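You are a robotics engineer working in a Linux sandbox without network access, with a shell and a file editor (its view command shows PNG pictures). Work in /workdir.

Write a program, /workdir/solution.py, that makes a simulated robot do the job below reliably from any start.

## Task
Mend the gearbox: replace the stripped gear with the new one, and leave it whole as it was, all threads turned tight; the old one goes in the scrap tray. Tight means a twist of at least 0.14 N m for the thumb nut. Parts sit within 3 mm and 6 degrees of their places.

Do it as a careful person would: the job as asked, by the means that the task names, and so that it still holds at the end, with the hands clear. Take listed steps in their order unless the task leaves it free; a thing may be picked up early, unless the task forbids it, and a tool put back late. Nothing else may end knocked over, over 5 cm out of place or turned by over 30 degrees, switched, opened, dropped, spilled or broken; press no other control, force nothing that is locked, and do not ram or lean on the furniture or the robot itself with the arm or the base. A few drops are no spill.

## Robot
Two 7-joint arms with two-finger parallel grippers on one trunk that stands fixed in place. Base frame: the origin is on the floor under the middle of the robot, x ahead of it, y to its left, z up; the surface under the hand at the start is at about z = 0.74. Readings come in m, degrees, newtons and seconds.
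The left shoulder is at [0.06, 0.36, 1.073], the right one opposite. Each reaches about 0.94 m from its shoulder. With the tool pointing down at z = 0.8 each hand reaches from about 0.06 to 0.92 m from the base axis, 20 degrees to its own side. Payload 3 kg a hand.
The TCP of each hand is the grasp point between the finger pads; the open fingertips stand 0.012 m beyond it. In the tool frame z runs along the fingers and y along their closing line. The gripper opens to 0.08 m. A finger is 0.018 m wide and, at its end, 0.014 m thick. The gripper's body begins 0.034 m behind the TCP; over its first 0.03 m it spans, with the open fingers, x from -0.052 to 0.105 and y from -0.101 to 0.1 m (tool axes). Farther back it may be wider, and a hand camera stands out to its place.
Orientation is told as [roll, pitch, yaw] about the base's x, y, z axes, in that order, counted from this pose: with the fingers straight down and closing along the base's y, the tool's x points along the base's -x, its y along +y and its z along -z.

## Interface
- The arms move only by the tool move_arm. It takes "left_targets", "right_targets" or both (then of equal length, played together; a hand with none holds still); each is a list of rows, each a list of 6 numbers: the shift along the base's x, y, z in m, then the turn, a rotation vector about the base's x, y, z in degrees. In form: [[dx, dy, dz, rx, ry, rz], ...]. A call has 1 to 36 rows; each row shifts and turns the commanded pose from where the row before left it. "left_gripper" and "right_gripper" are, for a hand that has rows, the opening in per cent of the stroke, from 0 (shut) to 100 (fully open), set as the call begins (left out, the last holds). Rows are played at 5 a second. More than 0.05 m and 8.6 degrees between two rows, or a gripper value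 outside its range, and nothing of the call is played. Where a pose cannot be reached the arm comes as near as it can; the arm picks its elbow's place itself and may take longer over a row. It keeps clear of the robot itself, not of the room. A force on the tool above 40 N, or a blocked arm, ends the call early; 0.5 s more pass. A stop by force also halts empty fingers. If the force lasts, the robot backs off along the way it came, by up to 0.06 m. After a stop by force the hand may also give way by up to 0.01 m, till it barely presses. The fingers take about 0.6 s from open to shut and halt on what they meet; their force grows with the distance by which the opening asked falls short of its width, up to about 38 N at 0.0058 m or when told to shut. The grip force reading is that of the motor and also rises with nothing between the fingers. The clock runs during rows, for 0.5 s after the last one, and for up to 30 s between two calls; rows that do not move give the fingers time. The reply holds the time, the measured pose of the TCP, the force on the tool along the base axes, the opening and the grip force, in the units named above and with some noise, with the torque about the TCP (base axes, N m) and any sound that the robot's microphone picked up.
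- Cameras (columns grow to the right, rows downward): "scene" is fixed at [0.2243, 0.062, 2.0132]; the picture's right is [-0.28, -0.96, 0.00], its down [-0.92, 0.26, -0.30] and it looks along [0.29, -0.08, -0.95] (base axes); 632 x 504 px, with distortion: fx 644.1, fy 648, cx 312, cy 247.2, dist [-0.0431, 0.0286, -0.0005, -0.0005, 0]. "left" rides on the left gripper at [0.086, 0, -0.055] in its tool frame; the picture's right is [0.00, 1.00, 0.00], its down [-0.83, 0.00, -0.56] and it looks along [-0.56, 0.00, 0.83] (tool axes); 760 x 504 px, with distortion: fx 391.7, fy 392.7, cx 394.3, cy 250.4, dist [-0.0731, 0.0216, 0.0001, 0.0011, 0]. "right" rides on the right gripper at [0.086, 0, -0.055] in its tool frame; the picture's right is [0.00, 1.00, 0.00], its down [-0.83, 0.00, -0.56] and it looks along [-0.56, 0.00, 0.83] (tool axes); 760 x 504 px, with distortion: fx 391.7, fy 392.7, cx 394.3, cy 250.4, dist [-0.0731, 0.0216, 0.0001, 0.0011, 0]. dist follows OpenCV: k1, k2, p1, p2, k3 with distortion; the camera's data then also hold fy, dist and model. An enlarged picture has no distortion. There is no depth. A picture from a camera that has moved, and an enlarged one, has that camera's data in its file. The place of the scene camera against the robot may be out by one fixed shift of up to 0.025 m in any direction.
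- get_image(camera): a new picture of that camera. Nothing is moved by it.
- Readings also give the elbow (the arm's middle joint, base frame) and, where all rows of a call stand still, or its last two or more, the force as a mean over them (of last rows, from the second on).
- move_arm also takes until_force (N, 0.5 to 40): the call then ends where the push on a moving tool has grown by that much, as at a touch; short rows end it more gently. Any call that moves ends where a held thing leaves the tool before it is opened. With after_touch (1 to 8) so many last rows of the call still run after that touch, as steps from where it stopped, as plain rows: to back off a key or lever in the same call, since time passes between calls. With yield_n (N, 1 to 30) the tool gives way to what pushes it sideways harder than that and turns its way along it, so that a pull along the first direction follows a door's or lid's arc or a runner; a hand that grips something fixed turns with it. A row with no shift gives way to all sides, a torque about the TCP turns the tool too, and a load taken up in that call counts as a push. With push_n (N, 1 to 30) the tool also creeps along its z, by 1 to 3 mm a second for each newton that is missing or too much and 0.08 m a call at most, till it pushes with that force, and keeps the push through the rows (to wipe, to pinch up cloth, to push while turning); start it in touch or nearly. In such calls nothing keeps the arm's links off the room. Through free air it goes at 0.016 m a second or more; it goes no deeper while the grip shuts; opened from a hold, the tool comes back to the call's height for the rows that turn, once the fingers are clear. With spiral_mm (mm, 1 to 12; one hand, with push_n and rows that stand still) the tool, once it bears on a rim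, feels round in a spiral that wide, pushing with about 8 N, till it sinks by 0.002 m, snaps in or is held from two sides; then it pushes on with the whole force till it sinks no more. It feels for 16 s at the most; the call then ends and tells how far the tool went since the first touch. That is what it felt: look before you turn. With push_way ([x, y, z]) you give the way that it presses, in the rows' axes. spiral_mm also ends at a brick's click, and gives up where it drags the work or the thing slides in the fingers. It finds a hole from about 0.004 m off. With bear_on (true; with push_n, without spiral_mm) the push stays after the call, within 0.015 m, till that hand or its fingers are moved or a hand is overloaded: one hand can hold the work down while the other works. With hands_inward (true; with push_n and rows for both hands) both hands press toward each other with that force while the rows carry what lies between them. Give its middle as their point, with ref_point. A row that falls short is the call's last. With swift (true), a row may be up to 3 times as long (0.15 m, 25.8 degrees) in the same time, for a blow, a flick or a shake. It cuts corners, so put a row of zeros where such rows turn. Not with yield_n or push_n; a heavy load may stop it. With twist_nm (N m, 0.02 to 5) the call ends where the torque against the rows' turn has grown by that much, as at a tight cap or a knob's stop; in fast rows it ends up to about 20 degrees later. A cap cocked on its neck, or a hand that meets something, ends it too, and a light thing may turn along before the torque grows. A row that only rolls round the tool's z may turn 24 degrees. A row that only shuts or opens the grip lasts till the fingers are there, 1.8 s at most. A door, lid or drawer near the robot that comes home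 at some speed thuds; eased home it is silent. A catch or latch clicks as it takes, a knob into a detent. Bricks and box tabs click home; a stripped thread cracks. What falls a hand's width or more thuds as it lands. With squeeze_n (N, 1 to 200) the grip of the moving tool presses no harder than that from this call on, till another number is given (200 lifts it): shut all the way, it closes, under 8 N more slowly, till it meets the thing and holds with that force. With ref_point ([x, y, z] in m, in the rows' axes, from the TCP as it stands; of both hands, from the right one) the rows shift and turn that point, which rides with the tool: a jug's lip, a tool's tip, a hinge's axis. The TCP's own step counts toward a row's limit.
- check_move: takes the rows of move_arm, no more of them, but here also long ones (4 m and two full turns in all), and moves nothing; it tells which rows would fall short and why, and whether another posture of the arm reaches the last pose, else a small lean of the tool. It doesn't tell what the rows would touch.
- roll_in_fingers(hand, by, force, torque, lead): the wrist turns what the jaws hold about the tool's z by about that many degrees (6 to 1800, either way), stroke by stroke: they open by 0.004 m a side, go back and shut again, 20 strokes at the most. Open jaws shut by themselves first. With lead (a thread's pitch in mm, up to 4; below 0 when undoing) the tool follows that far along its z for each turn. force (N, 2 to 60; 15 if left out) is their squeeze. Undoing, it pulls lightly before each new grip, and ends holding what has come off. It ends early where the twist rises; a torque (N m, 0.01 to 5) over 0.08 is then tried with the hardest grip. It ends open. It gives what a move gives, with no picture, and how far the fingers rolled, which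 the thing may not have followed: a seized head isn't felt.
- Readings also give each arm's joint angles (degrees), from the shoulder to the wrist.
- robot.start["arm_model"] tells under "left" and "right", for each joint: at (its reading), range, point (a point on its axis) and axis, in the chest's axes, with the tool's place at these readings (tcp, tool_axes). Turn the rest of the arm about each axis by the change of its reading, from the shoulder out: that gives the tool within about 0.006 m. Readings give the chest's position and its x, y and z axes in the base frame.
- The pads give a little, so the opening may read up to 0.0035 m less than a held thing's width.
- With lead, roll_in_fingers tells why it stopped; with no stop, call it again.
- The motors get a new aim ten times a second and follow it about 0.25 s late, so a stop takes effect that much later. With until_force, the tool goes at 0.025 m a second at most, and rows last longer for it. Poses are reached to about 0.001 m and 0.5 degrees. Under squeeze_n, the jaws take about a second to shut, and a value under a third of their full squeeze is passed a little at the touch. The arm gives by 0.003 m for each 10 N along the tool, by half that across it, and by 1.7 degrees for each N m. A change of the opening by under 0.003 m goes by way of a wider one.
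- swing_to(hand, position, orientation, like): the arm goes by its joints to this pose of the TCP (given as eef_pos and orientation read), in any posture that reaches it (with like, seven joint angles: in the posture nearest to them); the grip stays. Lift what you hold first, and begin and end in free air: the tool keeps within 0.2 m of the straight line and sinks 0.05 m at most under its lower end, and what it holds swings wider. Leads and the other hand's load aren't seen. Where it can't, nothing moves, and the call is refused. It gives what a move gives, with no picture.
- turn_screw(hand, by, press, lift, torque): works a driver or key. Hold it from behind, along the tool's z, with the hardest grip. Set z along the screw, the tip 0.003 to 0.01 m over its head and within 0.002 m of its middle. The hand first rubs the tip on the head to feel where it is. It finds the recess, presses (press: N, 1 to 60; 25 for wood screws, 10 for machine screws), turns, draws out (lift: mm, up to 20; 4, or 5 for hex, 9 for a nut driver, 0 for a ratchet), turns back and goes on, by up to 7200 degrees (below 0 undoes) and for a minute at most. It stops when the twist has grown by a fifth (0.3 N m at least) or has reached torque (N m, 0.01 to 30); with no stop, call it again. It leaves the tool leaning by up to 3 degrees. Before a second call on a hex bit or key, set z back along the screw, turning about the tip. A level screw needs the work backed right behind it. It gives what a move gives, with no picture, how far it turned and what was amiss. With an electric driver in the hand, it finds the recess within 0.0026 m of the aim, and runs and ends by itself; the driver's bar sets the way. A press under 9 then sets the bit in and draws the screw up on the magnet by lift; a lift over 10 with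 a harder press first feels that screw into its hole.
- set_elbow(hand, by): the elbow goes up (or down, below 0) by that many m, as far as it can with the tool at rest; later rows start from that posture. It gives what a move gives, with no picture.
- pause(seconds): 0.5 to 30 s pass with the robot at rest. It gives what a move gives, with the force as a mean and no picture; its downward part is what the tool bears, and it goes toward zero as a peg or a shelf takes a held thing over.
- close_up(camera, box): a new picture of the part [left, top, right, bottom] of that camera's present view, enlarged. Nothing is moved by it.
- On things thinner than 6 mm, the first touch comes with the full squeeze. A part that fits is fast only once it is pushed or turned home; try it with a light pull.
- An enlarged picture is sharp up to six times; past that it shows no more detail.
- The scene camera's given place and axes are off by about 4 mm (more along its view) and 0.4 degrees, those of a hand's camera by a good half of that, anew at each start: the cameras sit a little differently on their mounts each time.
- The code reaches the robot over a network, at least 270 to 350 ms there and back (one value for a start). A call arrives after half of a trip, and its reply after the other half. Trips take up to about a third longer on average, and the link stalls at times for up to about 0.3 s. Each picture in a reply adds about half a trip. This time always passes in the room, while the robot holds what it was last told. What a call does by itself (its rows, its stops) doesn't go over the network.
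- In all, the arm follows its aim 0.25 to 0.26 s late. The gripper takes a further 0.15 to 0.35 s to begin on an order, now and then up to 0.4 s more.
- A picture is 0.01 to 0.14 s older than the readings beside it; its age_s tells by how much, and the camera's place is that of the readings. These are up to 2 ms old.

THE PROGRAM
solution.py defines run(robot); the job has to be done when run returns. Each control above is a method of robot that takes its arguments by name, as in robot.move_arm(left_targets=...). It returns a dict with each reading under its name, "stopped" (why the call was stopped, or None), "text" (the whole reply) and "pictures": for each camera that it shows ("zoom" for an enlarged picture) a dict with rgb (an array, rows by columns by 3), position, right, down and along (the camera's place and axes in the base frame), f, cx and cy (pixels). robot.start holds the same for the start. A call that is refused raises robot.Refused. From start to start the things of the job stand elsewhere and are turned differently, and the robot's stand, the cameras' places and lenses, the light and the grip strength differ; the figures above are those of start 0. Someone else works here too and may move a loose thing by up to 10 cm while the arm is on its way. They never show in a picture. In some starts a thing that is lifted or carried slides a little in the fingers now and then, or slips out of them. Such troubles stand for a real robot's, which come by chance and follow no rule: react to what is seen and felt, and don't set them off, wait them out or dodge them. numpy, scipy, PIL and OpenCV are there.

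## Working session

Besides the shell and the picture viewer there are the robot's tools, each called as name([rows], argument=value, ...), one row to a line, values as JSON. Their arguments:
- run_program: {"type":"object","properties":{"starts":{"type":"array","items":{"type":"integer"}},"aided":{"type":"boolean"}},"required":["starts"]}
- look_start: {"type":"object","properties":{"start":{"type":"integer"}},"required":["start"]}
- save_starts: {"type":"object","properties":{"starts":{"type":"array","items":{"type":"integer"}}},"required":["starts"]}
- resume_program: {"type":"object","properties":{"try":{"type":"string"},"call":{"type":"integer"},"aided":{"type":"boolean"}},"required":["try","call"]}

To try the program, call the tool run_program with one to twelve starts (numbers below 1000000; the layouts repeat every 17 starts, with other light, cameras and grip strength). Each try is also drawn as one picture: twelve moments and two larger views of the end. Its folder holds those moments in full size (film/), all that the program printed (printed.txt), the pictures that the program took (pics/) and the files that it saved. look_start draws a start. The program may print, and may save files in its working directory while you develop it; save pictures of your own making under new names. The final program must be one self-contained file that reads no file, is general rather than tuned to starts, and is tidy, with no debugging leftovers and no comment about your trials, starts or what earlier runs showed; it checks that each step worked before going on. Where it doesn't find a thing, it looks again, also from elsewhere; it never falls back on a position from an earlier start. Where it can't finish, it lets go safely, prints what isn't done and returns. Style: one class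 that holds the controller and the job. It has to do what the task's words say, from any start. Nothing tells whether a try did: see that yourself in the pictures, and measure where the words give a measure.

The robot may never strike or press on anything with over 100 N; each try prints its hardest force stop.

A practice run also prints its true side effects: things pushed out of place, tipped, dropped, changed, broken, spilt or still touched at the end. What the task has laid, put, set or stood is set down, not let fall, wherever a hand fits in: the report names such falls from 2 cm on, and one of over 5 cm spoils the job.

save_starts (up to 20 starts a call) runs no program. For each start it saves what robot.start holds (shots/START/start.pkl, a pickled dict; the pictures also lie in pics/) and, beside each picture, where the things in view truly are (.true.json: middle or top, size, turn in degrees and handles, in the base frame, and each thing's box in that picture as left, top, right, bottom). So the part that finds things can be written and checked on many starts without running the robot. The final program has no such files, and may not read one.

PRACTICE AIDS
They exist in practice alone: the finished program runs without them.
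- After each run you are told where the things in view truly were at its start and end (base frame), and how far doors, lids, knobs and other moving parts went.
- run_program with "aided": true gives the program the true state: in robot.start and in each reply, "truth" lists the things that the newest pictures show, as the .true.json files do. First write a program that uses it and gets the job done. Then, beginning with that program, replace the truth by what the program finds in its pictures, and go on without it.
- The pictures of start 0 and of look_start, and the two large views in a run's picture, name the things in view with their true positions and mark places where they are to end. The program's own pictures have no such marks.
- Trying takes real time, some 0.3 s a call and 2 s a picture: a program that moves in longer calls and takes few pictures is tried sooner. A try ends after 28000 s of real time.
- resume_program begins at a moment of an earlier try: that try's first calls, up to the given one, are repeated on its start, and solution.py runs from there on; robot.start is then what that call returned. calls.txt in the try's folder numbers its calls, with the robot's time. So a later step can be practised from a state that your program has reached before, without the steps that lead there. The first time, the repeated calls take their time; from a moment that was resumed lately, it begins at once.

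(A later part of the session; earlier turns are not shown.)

```bash
cd /workdir; cat > solution.py <<'EOF'
import numpy as np, cv2, pickle
from scipy.spatial.transform import Rotation as Rot
R0=np.diag([-1.,1,-1])
def run(robot):
    st={'r':robot.start}
    def pose(h):
        r=st['r']; return np.array(r[h+'_eef_pos']), Rot.from_euler('xyz',r[h+'_orientation'],degrees=True)
    def go(h,p,rot,**k):
        p0,r0=pose(h); d=np.array(p)-p0; rv=(rot*r0.inv()).as_rotvec(degrees=True)
        n=int(max(1,np.ceil(np.linalg.norm(d)/0.04),np.ceil(np.linalg.norm(rv)/8)))
        rows=[list(d/n)+list(rv/n)]*n
        r=robot.move_arm(**{h+'_targets':rows},**k); st['r']=r; print(r['text']); print(list(r.get('pictures',{}).keys())); return r
    def save(n,r):
        for c,p in r['pictures'].items():
            cv2.imwrite(f'{n}_{c}.png',p['rgb'][:,:,::-1]); pickle.dump(p,open(f'{n}_{c}.pkl','wb'))
    r=robot.close_up(camera='scene',box=[205,0,435,140]); print(r['text']); save('card',r)
    r=robot.close_up(camera='scene',box=[210,15,330,80]); save('card1',r)
    r=robot.close_up(camera='scene',box=[315,15,435,80]); save('card2',r)
    r=robot.close_up(camera='scene',box=[210,70,330,140]); save('card3',r)
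    c=np.array([0.675,-0.001,0.81]); yaw=Rot.from_euler('z',-13,degrees=True)
    go('left',[0.5,0.35,1.1],Rot.identity())
    go('right',c+yaw.apply([-0.08,0,0.07]),yaw)
    r=robot.get_image(camera='right'); print(r['text']); save('a',r)
    # look level
    rot=yaw*Rot.from_euler('y',-30,degrees=True)
    go('right',c+yaw.apply([-0.09,0,0.03]),rot)
    r=robot.get_image(camera='right'); save('b',r)
    r=robot.close_up(camera='right',box=[200,100,600,365]); save('bz',r)
    go('right',c+yaw.apply([-0.09,0,0.15]),rot)
    r=robot.get_image(camera='right'); save('c',r)
EOF
```

```text
(no output)
```

run_program(starts=[0], aided=true)

```text
start 0: the program ran to its end; ended at 11 s after 12 calls; force stops 0; side effects: none; picture: runs/002_start0/film.png
truly, at the start (base frame, m): new gear middle [0.725, -0.149, 0.749], turned 80.0 degrees; blue gear middle [0.675, -0.001, 0.792], turned -103.0 degrees; output gear middle [0.668, -0.033, 0.81], turned -103.0 degrees; red bridge middle [0.675, -0.001, 0.81], turned -103.0 degrees; thumb nut middle [0.695, 0.089, 0.822], turned -103.0 degrees; thumb nut middle [0.655, -0.091, 0.822], turned -103.0 degrees; round horn middle [0.668, -0.033, 0.826], turned -103.0 degrees; stripped gear middle [0.682, 0.031, 0.781], turned -103.0 degrees; scrap tray top [0.531, 0.032, 0.744], turned 157.0 degrees; lithium cell middle [0.555, -0.375, 0.778], turned -103.0 degrees; lithium cell middle [0.516, -0.366, 0.778], turned -103.0 degrees; lithium cell middle [0.477, -0.357, 0.778], turned -103.0 degrees; lithium cell middle [0.544, -0.421, 0.778], turned -103.0 degrees; silver thumb nut middle [0.66, -0.387, 0.746], turned -103.0 degrees; lithium cell middle [0.438, -0.348, 0.778], turned -103.0 degrees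; lithium cell middle [0.466, -0.404, 0.778], turned -103.0 degrees
truly, at the end (base frame, m): new gear middle [0.725, -0.149, 0.749], turned 80.0 degrees; spacer sleeve middle [0.682, 0.031, 0.796], turned -103.0 degrees; blue gear middle [0.675, -0.001, 0.792], turned -103.0 degrees; output gear middle [0.668, -0.033, 0.81], turned -103.0 degrees; red bridge middle [0.675, -0.001, 0.81], turned -103.0 degrees; thumb nut middle [0.695, 0.089, 0.822], turned -103.0 degrees; thumb nut middle [0.655, -0.091, 0.822], turned -103.0 degrees; round horn middle [0.668, -0.033, 0.826], turned -103.0 degrees; stripped gear middle [0.682, 0.031, 0.781], turned -103.0 degrees; scrap tray top [0.531, 0.032, 0.744], turned 157.0 degrees; scrap tray middle [0.531, 0.032, 0.751], turned 157.0 degrees; motor driver module middle [0.62, 0.405, 0.76], turned -13.0 degrees; radio module middle [0.632, 0.458, 0.761], turned -103.0 degrees; red fuse middle [0.68, 0.392, 0.758], turned -13.0 degrees; terminal plug middle [0.644, 0.511, 0.759], turned -103.0 degrees; regulator module middle [0.692, 0.444, 0.76], turned 77.0 degrees
ow a turn about the tool's z of: [220.0, -120.0]
chest position: [0.0, -0.0002, 1.073]
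chest axes: [[1.0, 0.0, 0.0], [0.0, 1.0, 0.0002], [0.0, -0.0002, 1.0]]
[]
time_s: 5.8
left_eef_pos: [0.5011, 0.3519, 1.102]
left_orientation: [0.0, 0.0, 0.0]
left_contact_force: [0.6, -0.3, -0.1]
left_torque: [-0.03, 0.02, 0.0]
left_grip_width: 0.0799
left_grip_force: 0.1
left_joint angles: [2.6, -19.7, -1.4, 135.0, -0.5, 64.7, 1.5]
left_elbow: [0.0325, 0.3621, 1.3974]
right_eef_pos: [0.5971, 0.0189, 0.8806]
right_orientation: [-0.4, -0.2, -13.1]
right_contact_force: [0.7, -0.7, 1.0]
right_torque: [0.04, 0.01, -0.01]
right_grip_width: 0.0801
right_grip_force: 0.0
right_joint angles: [27.1, 32.4, 9.0, 102.1, -7.2, 46.2, 52.8]
right_elbow: [0.2653, -0.2411, 1.2954]
right joints allow a turn about the tool's z of: [100.0, -290.0]
chest position: [0.0, -0.0002, 1.073]
chest axes: [[1.0, 0.0001, 0.0001], [-0.0001, 1.0, 0.0002], [-0.0001, -0.0002, 1.0]]
[]
taken
time_s: 8.2
left_eef_pos: [0.5012, 0.3521, 1.1019]
left_orientation: [0.0, 0.0, 0.0]
left_contact_force: [-0.2, -0.5, 1.1]
left_torque: [0.0, -0.04, -0.03]
left_grip_width: 0.0799
left_grip_force: 0.1
left_joint angles: [2.6, -19.7, -1.4, 135.0, -0.5, 64.7, 1.5]
left_elbow: [0.0325, 0.3621, 1.3974]
right_eef_pos: [0.5869, 0.0197, 0.839]
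right_orientation: [0.3, -29.9, -12.8]
right_contact_force: [0.3, 1.1, 0.3]
right_torque: [-0.06, -0.01, 0.01]
right_grip_width: 0.0801
right_grip_force: 0.1
right_joint angles: [53.6, 33.6, -18.0, 114.6, -44.1, 19.5, 93.0]
right_elbow: [0.2213, -0.1846, 1.2932]
right joints allow a turn about the tool's z of: [100.0, -310.0]
chest position: [0.0001, 0.0, 1.073]
chest axes: [[1.0, 0.0, 0.0], [0.0, 1.0, 0.0], [0.0, 0.0, 1.0]]
[]
time_s: 10.7
left_eef_pos: [0.5014, 0.352, 1.1019]
left_orientation: [0.0, 0.0, 0.0]
left_contact_force: [-0.3, 0.3, 0.0]
left_torque: [0.0, 0.02, 0.01]
left_grip_width: 0.0799
left_grip_force: 0.0
left_joint angles: [2.6, -19.7, -1.4, 135.0, -0.5, 64.7, 1.5]
left_elbow: [0.0325, 0.3621, 1.3974]
right_eef_pos: [0.5883, 0.0175, 0.96]
right_orientation: [0.2, -29.8, -13.2]
right_contact_force: [-0.4, 0.2, -0.2]
right_torque: [-0.01, 0.0, 0.01]
right_grip_width: 0.0801
right_grip_force: 0.1
right_joint angles: [51.4, 19.1, -14.0, 116.3, -37.4, 31.3, 82.0]
right_elbow: [0.186, -0.2328, 1.3457]
right joints allow a turn about the tool's z of: [100.0, -300.0]
chest position: [0.0002, 0.0, 1.073]
chest axes: [[1.0, 0.0, -0.0001], [0.0, 1.0, 0.0], [0.0001, 0.0, 1.0]]
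[]
```

```bash
cd /workdir; ls -R runs/002_start0; head -60 runs/002_start0/printed.txt; cat runs/002_start0/calls.txt
```

```text
runs/002_start0:
a_right.pkl
a_right.png
b_right.pkl
b_right.png
bz_zoom.pkl
bz_zoom.png
c_right.pkl
c_right.png
calls.txt
card1_zoom.pkl
card1_zoom.png
card2_zoom.pkl
card2_zoom.png
card3_zoom.pkl
card3_zoom.png
card_zoom.pkl
card_zoom.png
film
film.png
pics
printed.txt
solution.py

runs/002_start0/film:
00_0s.png
01_0s.png
02_0s.png
03_6s.png
04_6s.png
05_6s.png
06_6s.png
07_6s.png
08_6s.png
09_11s.png
10_11s.png
11_11s.png

runs/002_start0/pics:
000_left.json
000_left.png
000_right.json
000_right.png
000_scene.json
000_scene.png
001_zoom.json
001_zoom.png
002_zoom.json
002_zoom.png
003_zoom.json
003_zoom.png
004_zoom.json
004_zoom.png
008_right.json
008_right.png
010_right.json
010_right.png
011_zoom.json
011_zoom.png
013_right.json
013_right.png
2.73 times; it has an f, cx and cy of its own
time_s: 3.4
left_eef_pos: [0.5012, 0.3523, 1.1019]
left_orientation: [-0.2, 0.0, -0.1]
left_contact_force: [0.0, -0.4, -0.6]
left_torque: [-0.02, -0.05, -0.01]
left_grip_width: 0.0799
left_grip_force: 0.1
left_joint angles: [2.6, -19.7, -1.5, 135.0, -0.4, 64.7, 1.2]
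left_elbow: [0.0315, 0.3637, 1.4004]
right_eef_pos: [0.6115, -0.2643, 1.0173]
right_orientation: [0.0, 0.0, 0.0]
right_contact_force: [0.3, -0.6, 0.2]
right_torque: [0.04, -0.02, -0.03]
right_grip_width: 0.0801
right_grip_force: 0.0
right_joint angles: [5.9, 5.3, 4.0, 120.2, -0.5, 54.5, 10.2]
right_elbow: [0.1712, -0.341, 1.3798]
left joints allow a turn about the tool's z of: [220.0, -120.0]
chest position: [0.0, -0.0002, 1.073]
chest axes: [[1.0, 0.0, 0.0], [0.0, 1.0, 0.0002], [0.0, -0.0002, 1.0]]
[]
time_s: 5.8
left_eef_pos: [0.5011, 0.3519, 1.102]
left_orientation: [0.0, 0.0, 0.0]
left_contact_force: [0.6, -0.3, -0.1]
left_torque: [-0.03, 0.02, 0.0]
left_grip_width: 0.0799
left_grip_force: 0.1
left_joint angles: [2.6, -19.7, -1.4, 135.0, -0.5, 64.7, 1.5]
left_elbow: [0.0325, 0.3621, 1.3974]
right_eef_pos: [0.5971, 0.0189, 0.8806]
right_orientation: [-0.4, -0.2, -13.1]
right_contact_force: [0.7, -0.7, 1.0]
right_torque: [0.04, 0.01, -0.01]
right_grip_width: 0.0801
right_grip_force: 0.0
right_joint angles: [27.1, 32.4, 9.0, 102.1, -7.2, 46.2, 52.8]
right_elbow: [0.2653, -0.2411, 1.2954]
right joints allow a turn about the tool's z of: [100.0, -290.0]
chest position: [0.0, -0.0002, 1.073]
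chest axes: [[1.0, 0.0001, 0.0001], [-0.0001, 1.0, 0.0002], [-0.0001, -0.0002, 1.0]]
[]
taken
time_s: 8.2
left_eef_pos: [0.5012, 0.3521, 1.1019]
left_orientation: [0.0, 0.0, 0.0]
left_contact_force: [-0.2, -0.5, 1.1]
left_torque: [0.0, -0.04, -0.03]
left_grip_width: 0.0799
left_grip_force: 0.1
left_joint angles: [2.6, -19.7, -1.4, 135.0, -0.5, 64.7, 1.5]
left_elbow: [0.0325, 0.3621, 1.3974]
right_eef_pos: [0.5869, 0.0197, 0.839]
right_orientation: [0.3, -29.9, -12.8]
right_contact_force: [0.3, 1.1, 0.3]
right_torque: [-0.06, -0.01, 0.01]
right_grip_width: 0.0801
right_grip_force: 0.1
right_joint angles: [53.6, 33.6, -18.0, 114.6, -44.1, 19.5, 93.0]
1 0.2 s close_up
2 0.7 s close_up
3 1.2 s close_up
4 1.7 s close_up
5 3.4 s move_arm
6 5.8 s move_arm
7 6.2 s get_image
8 8.2 s move_arm
9 8.4 s get_image
10 8.9 s close_up
11 10.7 s move_arm
12 11.0 s get_image
```

View /workdir/runs/002_start0/card_zoom.png

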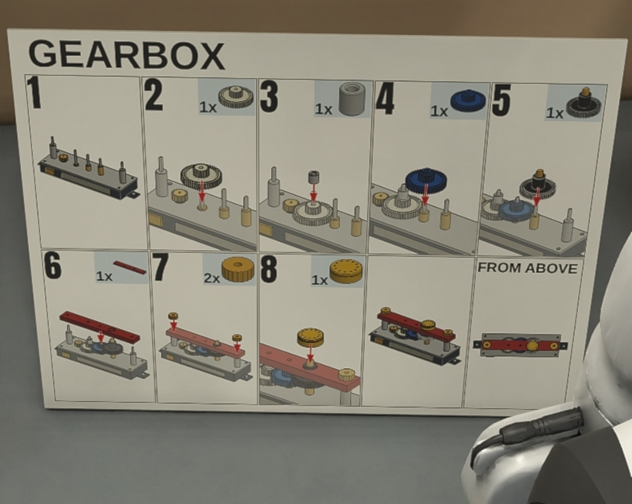

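View /workdir/runs/002_start0/a_right.png

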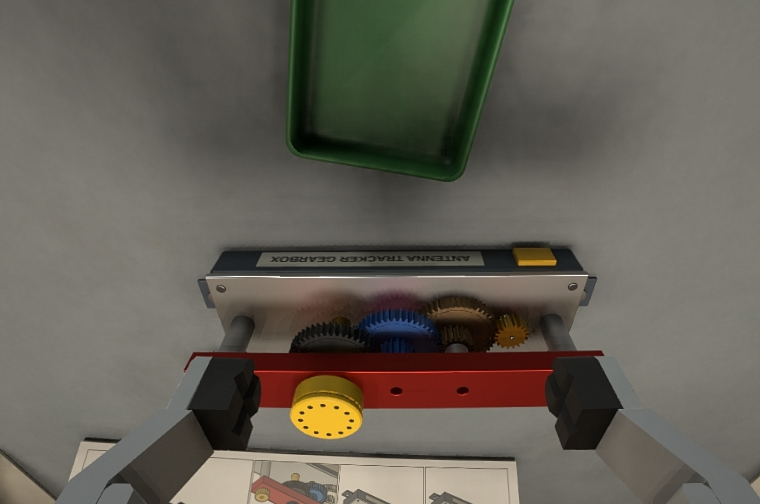

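View /workdir/runs/002_start0/b_right.png

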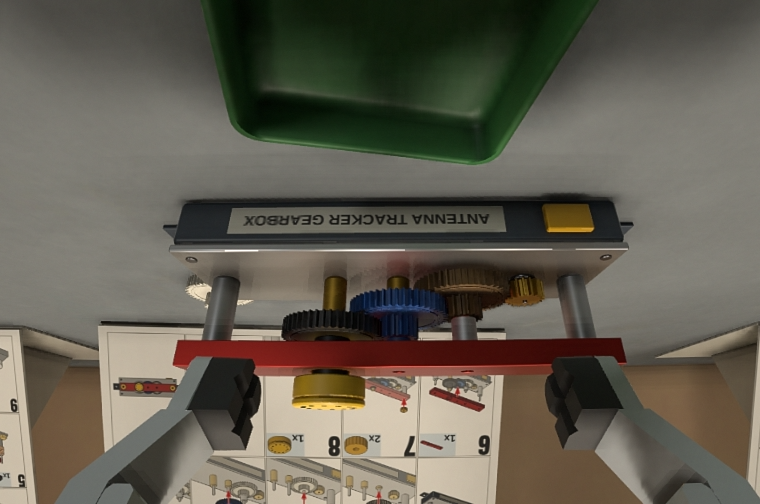

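View /workdir/runs/002_start0/bz_zoom.png

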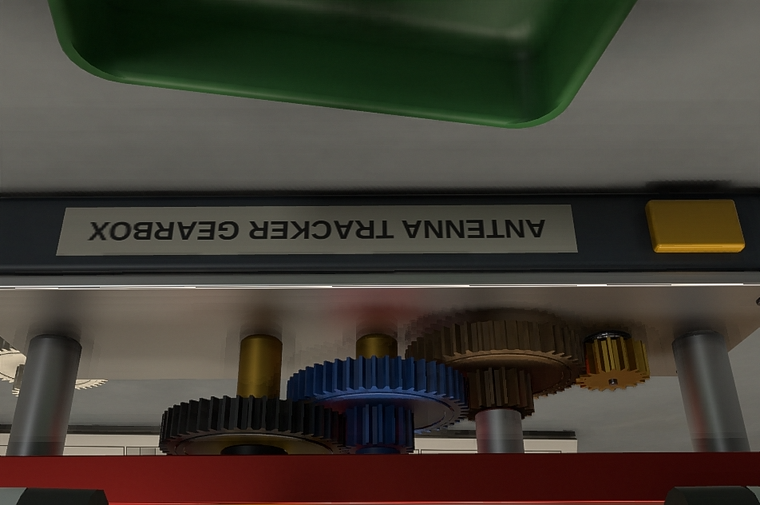

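View /workdir/runs/002_start0/c_right.png

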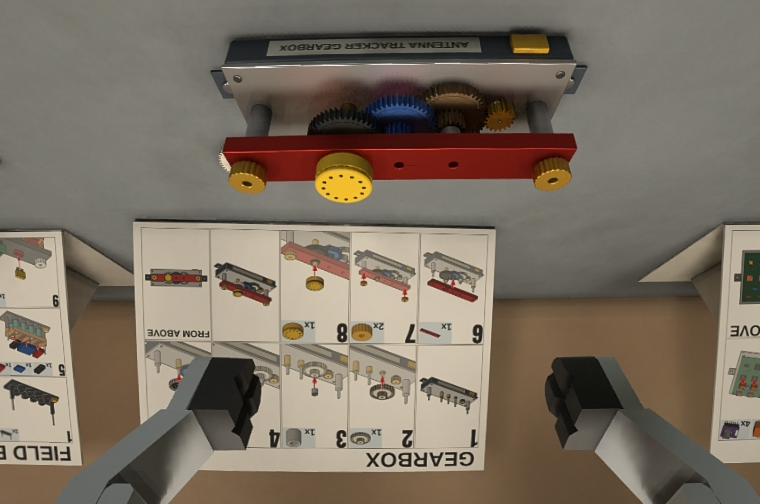

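```bash
mkdir -p /workdir/dev; cd /workdir; cat > dev/lib.py <<'EOF'
import numpy as np, cv2, pickle
from scipy.spatial.transform import Rotation as Rot
np.set_printoptions(precision=4,suppress=True,linewidth=160)
def Rz(a): return Rot.from_euler('z',a,degrees=True)
class B:
    def __init__(s,robot):
        s.robot=robot; s.r=robot.start; s.truth={}
        s.c=np.array([0.675,-0.001,0]); s.g=Rz(-103)
        s.note(robot.start)
    def G(s,u,v,z): return s.c+s.g.apply([u,v,z])
    def loc(s,p): return s.g.inv().apply(np.array(p)-s.c)
    def note(s,r):
        if 'left_eef_pos' in r: s.r=r
        return r
    def pose(s,h):
        r=s.r; return np.array(r[h+'_eef_pos']), Rot.from_euler('xyz',r[h+'_orientation'],degrees=True)
    def show(s,h,tag,r,full=False):
        txt=[l for l in r['text'].split('\n') if not l.startswith(('left_','right_','chest','time_s','left joints','right joints','truth'))]
        print(f"{tag:10s} t={r.get('time_s')} {h[0]} uvz={s.loc(r[h+'_eef_pos'])*1000} o={r[h+'_orientation']} F={r[h+'_contact_force']} T={r[h+'_torque']} w={r[h+'_grip_width']} gf={r[h+'_grip_force']} stop={r['stopped']}",txt)
    def mv(s,h,rows,tag='mv',grip=None,**k):
        if grip is not None: k[h+'_gripper']=grip
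        r=s.note(s.robot.move_arm(**{h+'_targets':[[float(x) for x in w] for w in rows]},**k)); s.show(h,tag,r); return r
    def go(s,h,p,rot=None,step=0.04,tag='go',**k):
        p0,r0=s.pose(h); d=np.array(p)-p0
        rv=(rot*r0.inv()).as_rotvec(degrees=True) if rot is not None else np.zeros(3)
        n=int(min(36,max(1,np.ceil(np.linalg.norm(d)/step),np.ceil(np.linalg.norm(rv)/8))))
        return s.mv(h,[list(d/n)+list(rv/n)]*n,tag=tag,**k)
    def fine(s,h,p,rot,n=2):
        for i in range(n): s.go(h,p,rot,tag='fine')
    def grip(s,h,g,n=5,**k): return s.mv(h,[[0]*6]*n,tag='grip',grip=g,**k)
    def pic(s,cam,n,box=None):
        r=s.robot.get_image(camera=cam) if box is None else s.robot.close_up(camera=cam,box=box)
        for c,p in r['pictures'].items():
            cv2.imwrite(f'{n}.png',p['rgb'][:,:,::-1]); pickle.dump((p,{k:v for k,v in s.r.items() if k!='pictures'}),open(f'{n}.pkl','wb'))
        if 'truth' in r:
            T=r['truth']; T=T['things'] if isinstance(T,dict) else T
            print('  truth',n,'; '.join(f"{t['name']} {np.round(s.loc(t['centre'])*1000,1)} y{t['yaw']} t{t['tilt']}" for t in T if 'centre' in t and any(w in t['name'] for w in('gear','nut','horn','sleeve','bridge'))))
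        return p
    def call(s,name,h,**k):
        r=s.note(getattr(s.robot,name)(**k)); s.show(h,name,r); return r
EOF
cat > dev/e.py <<'EOF'
def run(robot):
    b=B(robot); h='right'; R=Rz(77)
    b.go('left',[0.5,0.38,1.1],Rot.identity())
    b.go(h,b.G(.033,0,.92),R)
    b.mv(h,[[0]*6]*3)
    b.mv(h,[[0]*6]*3)
    b.fine(h,b.G(.033,0,.92),R,4)
    for d in ([.001,0,0],[.001,0,0],[-.001,0,0],[-.001,0,0],[0,.0005,0],[0,.0005,0],[0,-.0005,0],[0,-.0005,0],[0,0,-.001],[0,0,-.001],[0,0,.001],[0,0,.001]):
        b.mv(h,[list(b.g.apply(d))+[0,0,0]],tag=str(d))
    b.pic(h,'a')
    b.go(h,b.G(.033,0,.86),R,grip=65)
    b.fine(h,b.G(.033,0,.86),R,2)
    b.pic(h,'b')
    b.go(h,b.G(.033,0,.8315),R,until_force=5)
    b.fine(h,b.G(.033,0,.8315),R,1)
    b.grip(h,0,squeeze_n=30)
    b.pic(h,'c')
    b.call('pause',h,seconds=1)
    for i in range(8):
        b.mv(h,[[0,0,.002,0,0,0]]+[[0]*6]*2,tag='pull')
    b.mv(h,[[0,0,.01,0,0,0]]*3,until_force=20)
    b.pic(h,'d')
    b.pic('scene','e',box=[210,170,340,270])
EOF
cat dev/lib.py dev/e.py > solution.py
```

```text
(no output)
```

run_program(starts=[0], aided=true)

```text
start 0: the program ran to its end; ended at 50 s after 41 calls; force stops 0; side effects: pan horn is still touched; picture: runs/003_start0/film.png
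truly, at the start (base frame, m): new gear middle [0.725, -0.149, 0.749], turned 80.0 degrees; blue gear middle [0.675, -0.001, 0.792], turned -103.0 degrees; output gear middle [0.668, -0.033, 0.81], turned -103.0 degrees; red bridge middle [0.675, -0.001, 0.81], turned -103.0 degrees; thumb nut middle [0.695, 0.089, 0.822], turned -103.0 degrees; thumb nut middle [0.655, -0.091, 0.822], turned -103.0 degrees; round horn middle [0.668, -0.033, 0.826], turned -103.0 degrees; stripped gear middle [0.682, 0.031, 0.781], turned -103.0 degrees; scrap tray top [0.531, 0.032, 0.744], turned 157.0 degrees; lithium cell middle [0.555, -0.375, 0.778], turned -103.0 degrees; lithium cell middle [0.516, -0.366, 0.778], turned -103.0 degrees; lithium cell middle [0.477, -0.357, 0.778], turned -103.0 degrees; lithium cell middle [0.544, -0.421, 0.778], turned -103.0 degrees; silver thumb nut middle [0.66, -0.387, 0.746], turned -103.0 degrees; lithium cell middle [0.438, -0.348, 0.778], turned -103.0 degrees; lithium cell middle [0.466, -0.404, 0.778], turned -103.0 degrees
truly, at the end (base frame, m): new gear middle [0.725, -0.149, 0.749], turned 80.0 degrees; blue gear middle [0.675, -0.001, 0.792], turned -103.0 degrees; output gear middle [0.668, -0.033, 0.81], turned -103.0 degrees; red bridge middle [0.675, -0.001, 0.81], turned -103.0 degrees; thumb nut middle [0.695, 0.089, 0.822], turned -103.0 degrees; thumb nut middle [0.655, -0.091, 0.822], turned -103.0 degrees; round horn middle [0.667, -0.033, 0.871], turned -103.0 degrees; stripped gear middle [0.682, 0.031, 0.781], turned -103.0 degrees; scrap tray top [0.531, 0.032, 0.744], turned 157.0 degrees; scrap tray middle [0.531, 0.032, 0.751], turned 157.0 degrees; gearbox leaflet middle [0.938, -0.164, 0.873], turned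 -107.0 degrees; motor driver module middle [0.62, 0.405, 0.76], turned -13.0 degrees; radio module middle [0.632, 0.458, 0.761], turned -103.0 degrees; red fuse middle [0.68, 0.392, 0.758], turned -13.0 degrees; terminal plug middle [0.644, 0.511, 0.759], turned -103.0 degrees; regulator module middle [0.692, 0.444, 0.76], turned 77.0 degrees
.0 t0; red bridge [  0.   0. 810.] y-103.0 t0; thumb nut [-92.2  -0.8 822. ] y-103.0 t0; thumb nut [ 92.2   0.8 822. ] y-103.0 t0; round horn [ 32.8   0.4 826. ] y-103.0 t0; stripped gear [-32.8  -0.4 781. ] y-103.0 t0; gearbox leaflet [ 99.7 292.9 873. ] y-107.0 t0
pause      t=35.6 r uvz=[ 32.9494   0.4228 830.7   ] o=[0.2, -0.1, 76.8] F=[-0.9, 0.3, 0.1] T=[0.02, 0.0, 0.0] w=0.0336 gf=30.0 stop=None []
pull       t=37.0 r uvz=[ 32.9719   0.3254 832.5   ] o=[0.2, -0.1, 76.8] F=[-0.2, 0.2, -0.4] T=[-0.03, 0.02, 0.01] w=0.0336 gf=29.5 stop=None []
pull       t=38.4 r uvz=[ 33.0018   0.6402 834.3   ] o=[0.2, -0.1, 76.8] F=[-0.6, -0.3, -1.0] T=[-0.02, 0.0, -0.03] w=0.0336 gf=29.8 stop=None []
pull       t=39.8 r uvz=[ 33.1442   0.4678 834.5   ] o=[0.1, -0.1, 76.8] F=[0.4, -0.7, -5.0] T=[-0.01, -0.06, 0.0] w=0.0336 gf=29.5 stop=None []
pull       t=41.1 r uvz=[ 32.9494   0.4228 837.8   ] o=[0.2, -0.1, 76.8] F=[-0.1, -0.1, 0.1] T=[0.04, 0.03, 0.01] w=0.0336 gf=30.1 stop=None ['heard: pop']
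pull       t=42.5 r uvz=[ 33.1442   0.4678 839.6   ] o=[0.2, -0.1, 76.8] F=[0.2, 0.3, 1.0] T=[-0.03, -0.02, -0.02] w=0.0336 gf=29.6 stop=None []
pull       t=43.9 r uvz=[ 33.1368   0.0556 841.8   ] o=[0.2, -0.1, 76.8] F=[-0.5, 0.1, -0.7] T=[-0.03, 0.01, -0.01] w=0.0336 gf=29.7 stop=None []
pull       t=45.3 r uvz=[ 31.9076  -0.844  843.9   ] o=[0.2, -0.1, 76.8] F=[0.7, 0.1, 0.5] T=[0.0, -0.01, 0.02] w=0.0336 gf=29.7 stop=None []
pull       t=46.7 r uvz=[ 33.2117   0.1755 845.8   ] o=[0.2, -0.1, 76.8] F=[-0.2, 0.2, -0.4] T=[0.01, 0.02, -0.02] w=0.0336 gf=29.7 stop=None []
mv         t=48.7 r uvz=[ 33.0618  -0.0644 876.9   ] o=[0.2, -0.1, 76.8] F=[0.6, 0.1, -0.4] T=[0.03, -0.04, 0.01] w=0.0336 gf=29.8 stop=None []
  truth d new gear [133.  82. 749.] y80.0 t0; blue gear [  0.   0. 792.] y-103.0 t0; output gear [ 32.8   0.4 810. ] y-103.0 t0; red bridge [  0.   0. 810.] y-103.0 t0; thumb nut [-92.2  -0.8 822. ] y-103.0 t0; thumb nut [ 92.2   0.8 822. ] y-103.0 t0; round horn [ 32.8   0.4 872. ] y-103.0 t0; stripped gear [-32.8  -0.4 781. ] y-103.0 t0; gearbox leaflet [ 99.7 292.9 873. ] y-107.0 t0
  truth e new gear [133.  82. 749.] y80.0 t0; blue gear [  0.   0. 792.] y-103.0 t0; output gear [ 32.8   0.4 810. ] y-103.0 t0; red bridge [  0.   0. 810.] y-103.0 t0; thumb nut [-92.2  -0.8 822. ] y-103.0 t0; thumb nut [ 92.2   0.8 822. ] y-103.0 t0; round horn [ 33.   -0.6 871. ] y-103.0 t0; stripped gear [-32.8  -0.4 781. ] y-103.0 t0; gearbox leaflet [ 99.7 292.9 873. ] y-107.0 t0
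```

```bash
cd /workdir; d=$(ls -d runs/* | tail -1); echo $d; cat $d/printed.txt
```

```text
runs/003_start0
go         t=1.6 l uvz=[-334.5445 -255.2994 1101.9   ] o=[-0.2, 0.0, -0.1] F=[0.1, -0.4, -0.6] T=[-0.02, -0.04, -0.01] w=0.0799 gf=0.1 stop=None []
go         t=4.5 r uvz=[ 34.0738  -0.4465 921.6   ] o=[0.1, 0.1, 76.8] F=[-0.2, -0.4, 0.0] T=[0.04, -0.04, 0.02] w=0.0801 gf=0.0 stop=None []
mv         t=5.8 r uvz=[ 33.8339  -0.2966 921.9   ] o=[0.0, 0.1, 76.9] F=[-1.1, -0.8, 0.7] T=[0.0, 0.0, -0.03] w=0.0801 gf=0.0 stop=None []
mv         t=7.3 r uvz=[ 33.8339  -0.2966 921.9   ] o=[0.1, 0.1, 76.9] F=[-0.1, -0.1, -0.2] T=[0.02, 0.0, 0.0] w=0.0801 gf=0.0 stop=None []
fine       t=8.3 r uvz=[ 33.8564  -0.3941 919.8   ] o=[0.0, 0.1, 76.9] F=[0.0, -0.3, -0.1] T=[0.01, 0.02, -0.01] w=0.0801 gf=0.0 stop=None []
fine       t=9.3 r uvz=[ 32.4471   0.82   919.2   ] o=[0.0, -0.3, 77.4] F=[0.7, -0.7, -0.2] T=[0.0, -0.02, 0.0] w=0.0801 gf=0.0 stop=None []
fine       t=10.3 r uvz=[ 32.3798  -0.2218 919.6   ] o=[0.0, 0.3, 76.8] F=[-0.9, -0.2, 0.5] T=[0.0, 0.0, -0.06] w=0.0801 gf=0.1 stop=None []
fine       t=11.2 r uvz=[ 33.4741  -0.0718 918.7   ] o=[0.0, -0.3, 76.8] F=[0.2, -0.3, -0.7] T=[0.0, 0.01, 0.0] w=0.0801 gf=0.0 stop=None []
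[0.001, 0, 0] t=12.2 r uvz=[ 33.4966  -0.1692 918.8   ] o=[0.0, -0.2, 76.8] F=[0.2, 0.0, 0.3] T=[-0.01, -0.03, 0.05] w=0.0801 gf=0.1 stop=None []
[0.001, 0, 0] t=13.2 r uvz=[ 34.4635  -0.3565 920.    ] o=[0.0, -0.2, 76.8] F=[0.1, 0.5, -0.2] T=[0.01, 0.03, 0.0] w=0.0801 gf=0.0 stop=None []
[-0.001, 0, 0] t=14.2 r uvz=[ 34.3436  -0.2816 920.    ] o=[0.0, -0.2, 76.8] F=[0.7, -0.7, 0.4] T=[0.01, 0.01, -0.02] w=0.0801 gf=0.1 stop=None []
[-0.001, 0, 0] t=15.2 r uvz=[ 33.3242  -0.3117 920.2   ] o=[0.0, -0.2, 76.8] F=[-1.4, -0.5, -0.5] T=[-0.01, -0.01, 0.0] w=0.0801 gf=0.1 stop=None []
[0, 0.0005, 0] t=16.2 r uvz=[ 33.5415   0.97   919.8   ] o=[0.0, -0.2, 76.8] F=[-0.6, -0.1, 0.0] T=[0.0, 0.03, 0.03] w=0.0801 gf=0.2 stop=None []
[0, 0.0005, 0] t=17.2 r uvz=[ 33.5639   0.8726 919.8   ] o=[0.0, -0.2, 76.8] F=[0.1, 0.3, -0.4] T=[0.0, 0.0, -0.02] w=0.0801 gf=0.0 stop=None []
[0, -0.0005, 0] t=18.2 r uvz=[ 33.5639   0.8726 919.8   ] o=[0.0, -0.2, 76.8] F=[-0.1, 0.3, -0.3] T=[0.01, 0.01, 0.03] w=0.0801 gf=0.1 stop=None []
[0, -0.0005, 0] t=19.2 r uvz=[ 32.3199  -0.8514 919.9   ] o=[0.0, -0.2, 76.8] F=[0.1, -0.1, -0.3] T=[-0.01, 0.02, 0.0] w=0.0801 gf=0.1 stop=None []
[0, 0, -0.001] t=20.2 r uvz=[ 33.4815   0.3404 919.7   ] o=[0.0, -0.2, 76.8] F=[-0.6, 0.9, 0.3] T=[-0.02, 0.01, -0.02] w=0.0801 gf=0.1 stop=None []
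[0, 0, -0.001] t=21.2 r uvz=[ 33.534    0.5578 917.    ] o=[0.0, -0.2, 76.8] F=[-0.7, 0.4, 0.2] T=[0.02, -0.04, 0.0] w=0.0801 gf=0.1 stop=None []
[0, 0, 0.001] t=22.2 r uvz=[ 32.2673   0.2654 918.5   ] o=[0.0, -0.2, 76.8] F=[-0.1, -0.3, 0.3] T=[-0.01, 0.02, -0.03] w=0.0801 gf=0.0 stop=None []
[0, 0, 0.001] t=23.2 r uvz=[ 32.5371   0.4303 919.4   ] o=[0.0, -0.2, 76.8] F=[-0.3, 0.4, -0.6] T=[-0.01, -0.02, 0.01] w=0.0801 gf=0.0 stop=None []
  truth a new gear [133.  82. 749.] y80.0 t0; blue gear [  0.   0. 792.] y-103.0 t0; output gear [ 32.8   0.4 810. ] y-103.0 t0; red bridge [  0.   0. 810.] y-103.0 t0; thumb nut [-92.2  -0.8 822. ] y-103.0 t0; thumb nut [ 92.2   0.8 822. ] y-103.0 t0; round horn [ 32.8   0.4 826. ] y-103.0 t0; stripped gear [-32.8  -0.4 781. ] y-103.0 t0; gearbox leaflet [ 99.7 292.9 873. ] y-107.0 t0
go         t=25.4 r uvz=[ 33.9087   1.1575 861.7   ] o=[-0.1, -0.3, 77.3] F=[-1.5, 0.3, -0.1] T=[0.01, 0.02, 0.01] w=0.052 gf=0.0 stop=None []
fine       t=26.4 r uvz=[ 32.5598  -1.0013 860.    ] o=[-0.1, 0.2, 76.8] F=[0.4, -0.3, -0.6] T=[0.01, 0.02, 0.02] w=0.052 gf=0.0 stop=None []
fine       t=27.4 r uvz=[ 32.747   -0.0344 860.    ] o=[-0.1, 0.2, 76.8] F=[1.2, 0.2, 1.0] T=[0.03, -0.02, 0.0] w=0.052 gf=0.1 stop=None []
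  truth b new gear [133.  82. 749.] y80.0 t0; blue gear [  0.   0. 792.] y-103.0 t0; output gear [ 32.8   0.4 810. ] y-103.0 t0; red bridge [  0.   0. 810.] y-103.0 t0; thumb nut [-92.2  -0.8 822. ] y-103.0 t0; thumb nut [ 92.2   0.8 822. ] y-103.0 t0; round horn [ 32.8   0.4 826. ] y-103.0 t0; stripped gear [-32.8  -0.4 781. ] y-103.0 t0; gearbox leaflet [ 99.7 292.9 873. ] y-107.0 t0
go         t=29.8 r uvz=[ 32.8071  -0.739  831.9   ] o=[-0.1, 0.2, 77.3] F=[0.1, 0.2, 0.6] T=[-0.02, 0.03, 0.02] w=0.052 gf=0.0 stop=None []
fine       t=30.8 r uvz=[ 33.0018   0.6402 830.8   ] o=[0.2, -0.1, 77.3] F=[-0.2, 1.2, -0.5] T=[-0.02, -0.01, -0.02] w=0.052 gf=0.1 stop=None []
grip       t=33.3 r uvz=[ 32.9494   0.4228 830.7   ] o=[0.2, -0.1, 76.8] F=[0.6, -0.4, 0.2] T=[0.03, -0.02, 0.03] w=0.0336 gf=30.0 stop=None []
  truth c new gear [133.  82. 749.] y80.0 t0; blue gear [  0.   0. 792.] y-103.0 t0; output gear [ 32.8   0.4 810. ] y-103.0 t0; red bridge [  0.   0. 810.] y-103.0 t0; thumb nut [-92.2  -0.8 822. ] y-103.0 t0; thumb nut [ 92.2   0.8 822. ] y-103.0 t0; round horn [ 32.8   0.4 826. ] y-103.0 t0; stripped gear [-32.8  -0.4 781. ] y-103.0 t0; gearbox leaflet [ 99.7 292.9 873. ] y-107.0 t0
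pause      t=35.6 r uvz=[ 32.9494   0.4228 830.7   ] o=[0.2, -0.1, 76.8] F=[-0.9, 0.3, 0.1] T=[0.02, 0.0, 0.0] w=0.0336 gf=30.0 stop=None []
pull       t=37.0 r uvz=[ 32.9719   0.3254 832.5   ] o=[0.2, -0.1, 76.8] F=[-0.2, 0.2, -0.4] T=[-0.03, 0.02, 0.01] w=0.0336 gf=29.5 stop=None []
pull       t=38.4 r uvz=[ 33.0018   0.6402 834.3   ] o=[0.2, -0.1, 76.8] F=[-0.6, -0.3, -1.0] T=[-0.02, 0.0, -0.03] w=0.0336 gf=29.8 stop=None []
pull       t=39.8 r uvz=[ 33.1442   0.4678 834.5   ] o=[0.1, -0.1, 76.8] F=[0.4, -0.7, -5.0] T=[-0.01, -0.06, 0.0] w=0.0336 gf=29.5 stop=None []
pull       t=41.1 r uvz=[ 32.9494   0.4228 837.8   ] o=[0.2, -0.1, 76.8] F=[-0.1, -0.1, 0.1] T=[0.04, 0.03, 0.01] w=0.0336 gf=30.1 stop=None ['heard: pop']
pull       t=42.5 r uvz=[ 33.1442   0.4678 839.6   ] o=[0.2, -0.1, 76.8] F=[0.2, 0.3, 1.0] T=[-0.03, -0.02, -0.02] w=0.0336 gf=29.6 stop=None []
pull       t=43.9 r uvz=[ 33.1368   0.0556 841.8   ] o=[0.2, -0.1, 76.8] F=[-0.5, 0.1, -0.7] T=[-0.03, 0.01, -0.01] w=0.0336 gf=29.7 stop=None []
pull       t=45.3 r uvz=[ 31.9076  -0.844  843.9   ] o=[0.2, -0.1, 76.8] F=[0.7, 0.1, 0.5] T=[0.0, -0.01, 0.02] w=0.0336 gf=29.7 stop=None []
pull       t=46.7 r uvz=[ 33.2117   0.1755 845.8   ] o=[0.2, -0.1, 76.8] F=[-0.2, 0.2, -0.4] T=[0.01, 0.02, -0.02] w=0.0336 gf=29.7 stop=None []
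mv         t=48.7 r uvz=[ 33.0618  -0.0644 876.9   ] o=[0.2, -0.1, 76.8] F=[0.6, 0.1, -0.4] T=[0.03, -0.04, 0.01] w=0.0336 gf=29.8 stop=None []
  truth d new gear [133.  82. 749.] y80.0 t0; blue gear [  0.   0. 792.] y-103.0 t0; output gear [ 32.8   0.4 810. ] y-103.0 t0; red bridge [  0.   0. 810.] y-103.0 t0; thumb nut [-92.2  -0.8 822. ] y-103.0 t0; thumb nut [ 92.2   0.8 822. ] y-103.0 t0; round horn [ 32.8   0.4 872. ] y-103.0 t0; stripped gear [-32.8  -0.4 781. ] y-103.0 t0; gearbox leaflet [ 99.7 292.9 873. ] y-107.0 t0
  truth e new gear [133.  82. 749.] y80.0 t0; blue gear [  0.   0. 792.] y-103.0 t0; output gear [ 32.8   0.4 810. ] y-103.0 t0; red bridge [  0.   0. 810.] y-103.0 t0; thumb nut [-92.2  -0.8 822. ] y-103.0 t0; thumb nut [ 92.2   0.8 822. ] y-103.0 t0; round horn [ 33.   -0.6 871. ] y-103.0 t0; stripped gear [-32.8  -0.4 781. ] y-103.0 t0; gearbox leaflet [ 99.7 292.9 873. ] y-107.0 t0
```

```bash
cd /workdir; cat > dev/mont.py <<'EOF'
import sys,cv2,numpy as np,glob,os
# usage: mont.py run cols scale names...
run=sys.argv[1]
if run=='last': run=sorted(glob.glob('/workdir/runs/*'))[-1]
cols=int(sys.argv[2]); sc=float(sys.argv[3])
fs=[]
for n in sys.argv[4:]:
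    fs+=sorted(glob.glob(os.path.join(run,n if n.endswith(('.png','.jpg')) else n+'.png')))
ims=[]
for f in fs:
    im=cv2.imread(f); k=min(760/im.shape[1],504/im.shape[0])*sc
    im=cv2.resize(im,None,fx=k,fy=k,interpolation=cv2.INTER_AREA)
    c=np.zeros((int(504*sc)+1,int(760*sc)+1,3),np.uint8); c[:im.shape[0],:im.shape[1]]=im
    cv2.putText(c,os.path.basename(f)[:-4],(4,16),0,0.55,(0,255,255),2); ims.append(c)
while len(ims)%cols: ims.append(ims[0]*0)
cv2.imwrite('/workdir/pics/m.png',np.vstack([np.hstack(ims[i:i+cols]) for i in range(0,len(ims),cols)]))
EOF
python3 dev/mont.py last 2 1 a b c d
```

```text
(no output)
```

View /workdir/pics/m.png

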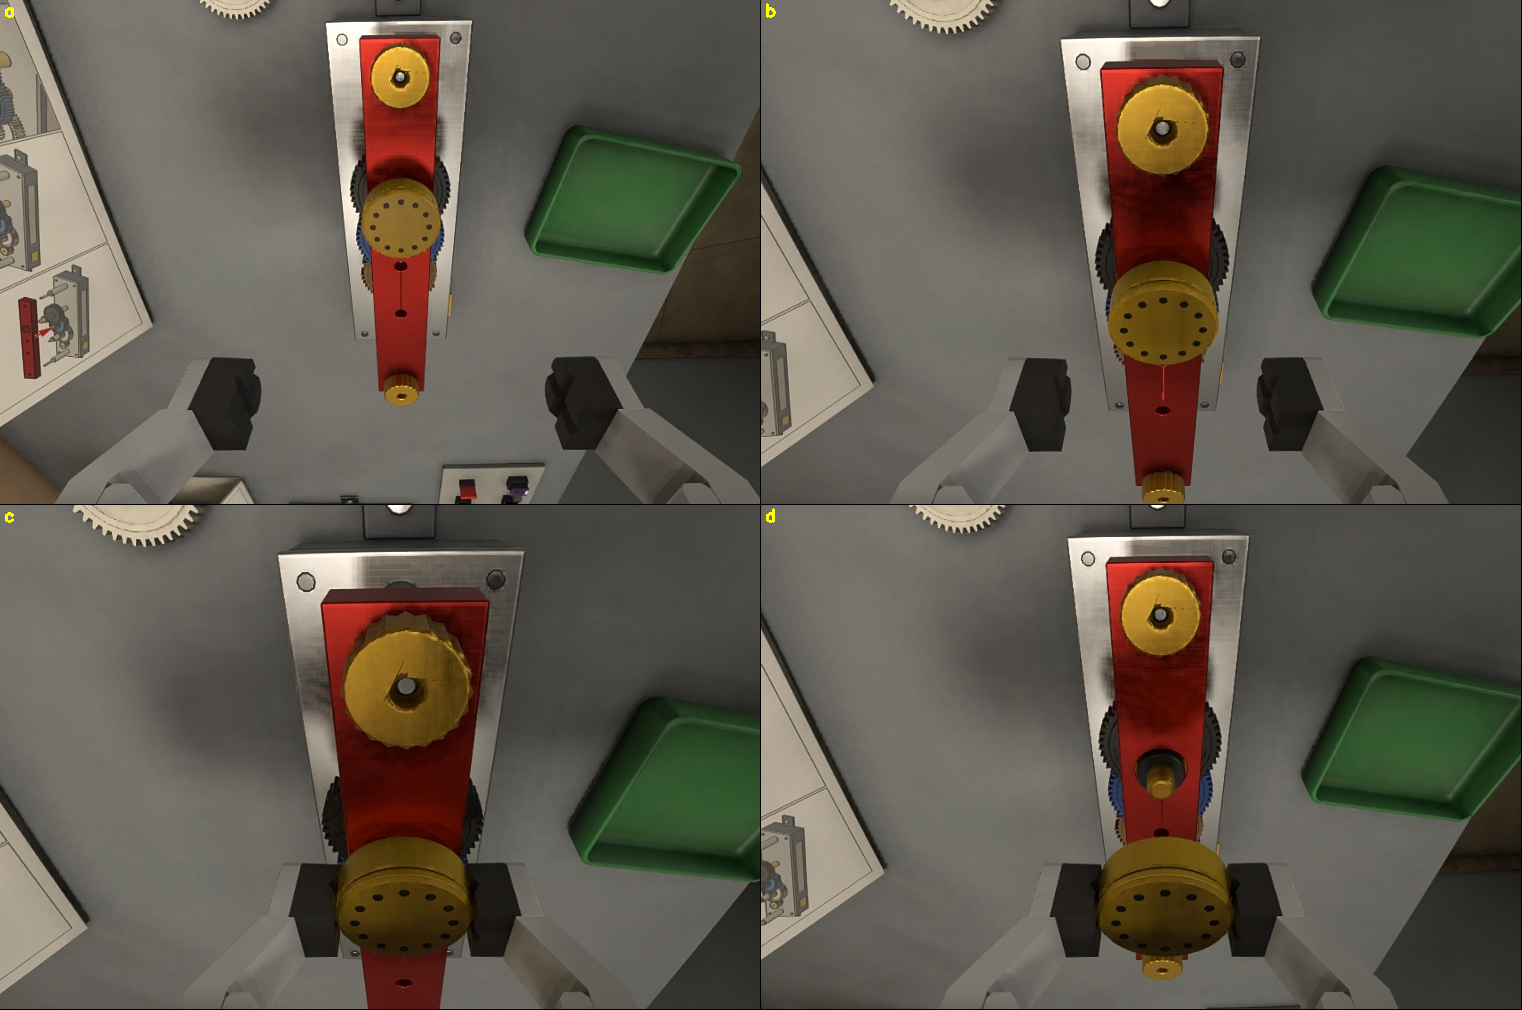

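```bash
cd /workdir; cat > dev/ortho.py <<'EOF'
import pickle,cv2,numpy as np,json
def project(P,X):
    d=X-P['position']; x=d@P['right']; y=d@P['down']; z=d@P['along']
    zz=np.where(z>1e-3,z,np.nan); x=x/zz;y=y/zz
    if 'dist' in P and P['dist'] is not None:
        k1,k2,p1,p2,k3=P['dist']; r=x*x+y*y; s=1+k1*r+k2*r*r+k3*r**3
        x,y=x*s+2*p1*x*y+p2*(r+2*x*x),y*s+p1*(r+2*y*y)+2*p2*x*y
    return np.stack([P['cx']+P['f']*x,P['cy']+P.get('fy',P['f'])*y],-1)
def bridge(i):
    for c in ['scene','left','right']:
        for t in json.load(open(f'shots/{i}/pics/000_{c}.true.json'))['things']:
            if t['name']=='red bridge': return np.array(t['centre'])
if __name__=='__main__':
    ims=[]
    for i in range(17):
        s=pickle.load(open(f'shots/{i}/start.pkl','rb')); P=s['pictures']['scene']; c=bridge(i)
        a=np.radians(-103);U=np.array([np.cos(a),np.sin(a),0]);V=np.array([-np.sin(a),np.cos(a),0])
        u,v=np.meshgrid(np.arange(-.47,.47,.002),np.arange(.3,-.32,-.002))
        X=np.array([c[0],c[1],.74])+u[...,None]*U+v[...,None]*V
        q=project(P,X).astype(np.float32)
        im=cv2.remap(P['rgb'][:,:,::-1].copy(),q[...,0],q[...,1],cv2.INTER_LINEAR)
        for uu in np.arange(-.4,.41,.1):
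            for vv in np.arange(-.3,.31,.1): cv2.circle(im,(int((uu+.47)/.002),int((.3-vv)/.002)),1,(0,255,255),-1)
        for sh in(.36,-.36):
            d=np.hypot(X[...,0]-.06,X[...,1]-sh); im[abs(d-.8)<.001]=(255,0,255)
        cv2.putText(im,str(i),(10,300),0,1,(0,255,255),2); ims.append(im)
    ims+= [ims[0]*0]*3
    cv2.imwrite('pics/m.png',np.vstack([np.hstack(ims[k:k+4]) for k in range(0,20,4)]))
EOF
python3 dev/ortho.py
```

```text
(no output)
```

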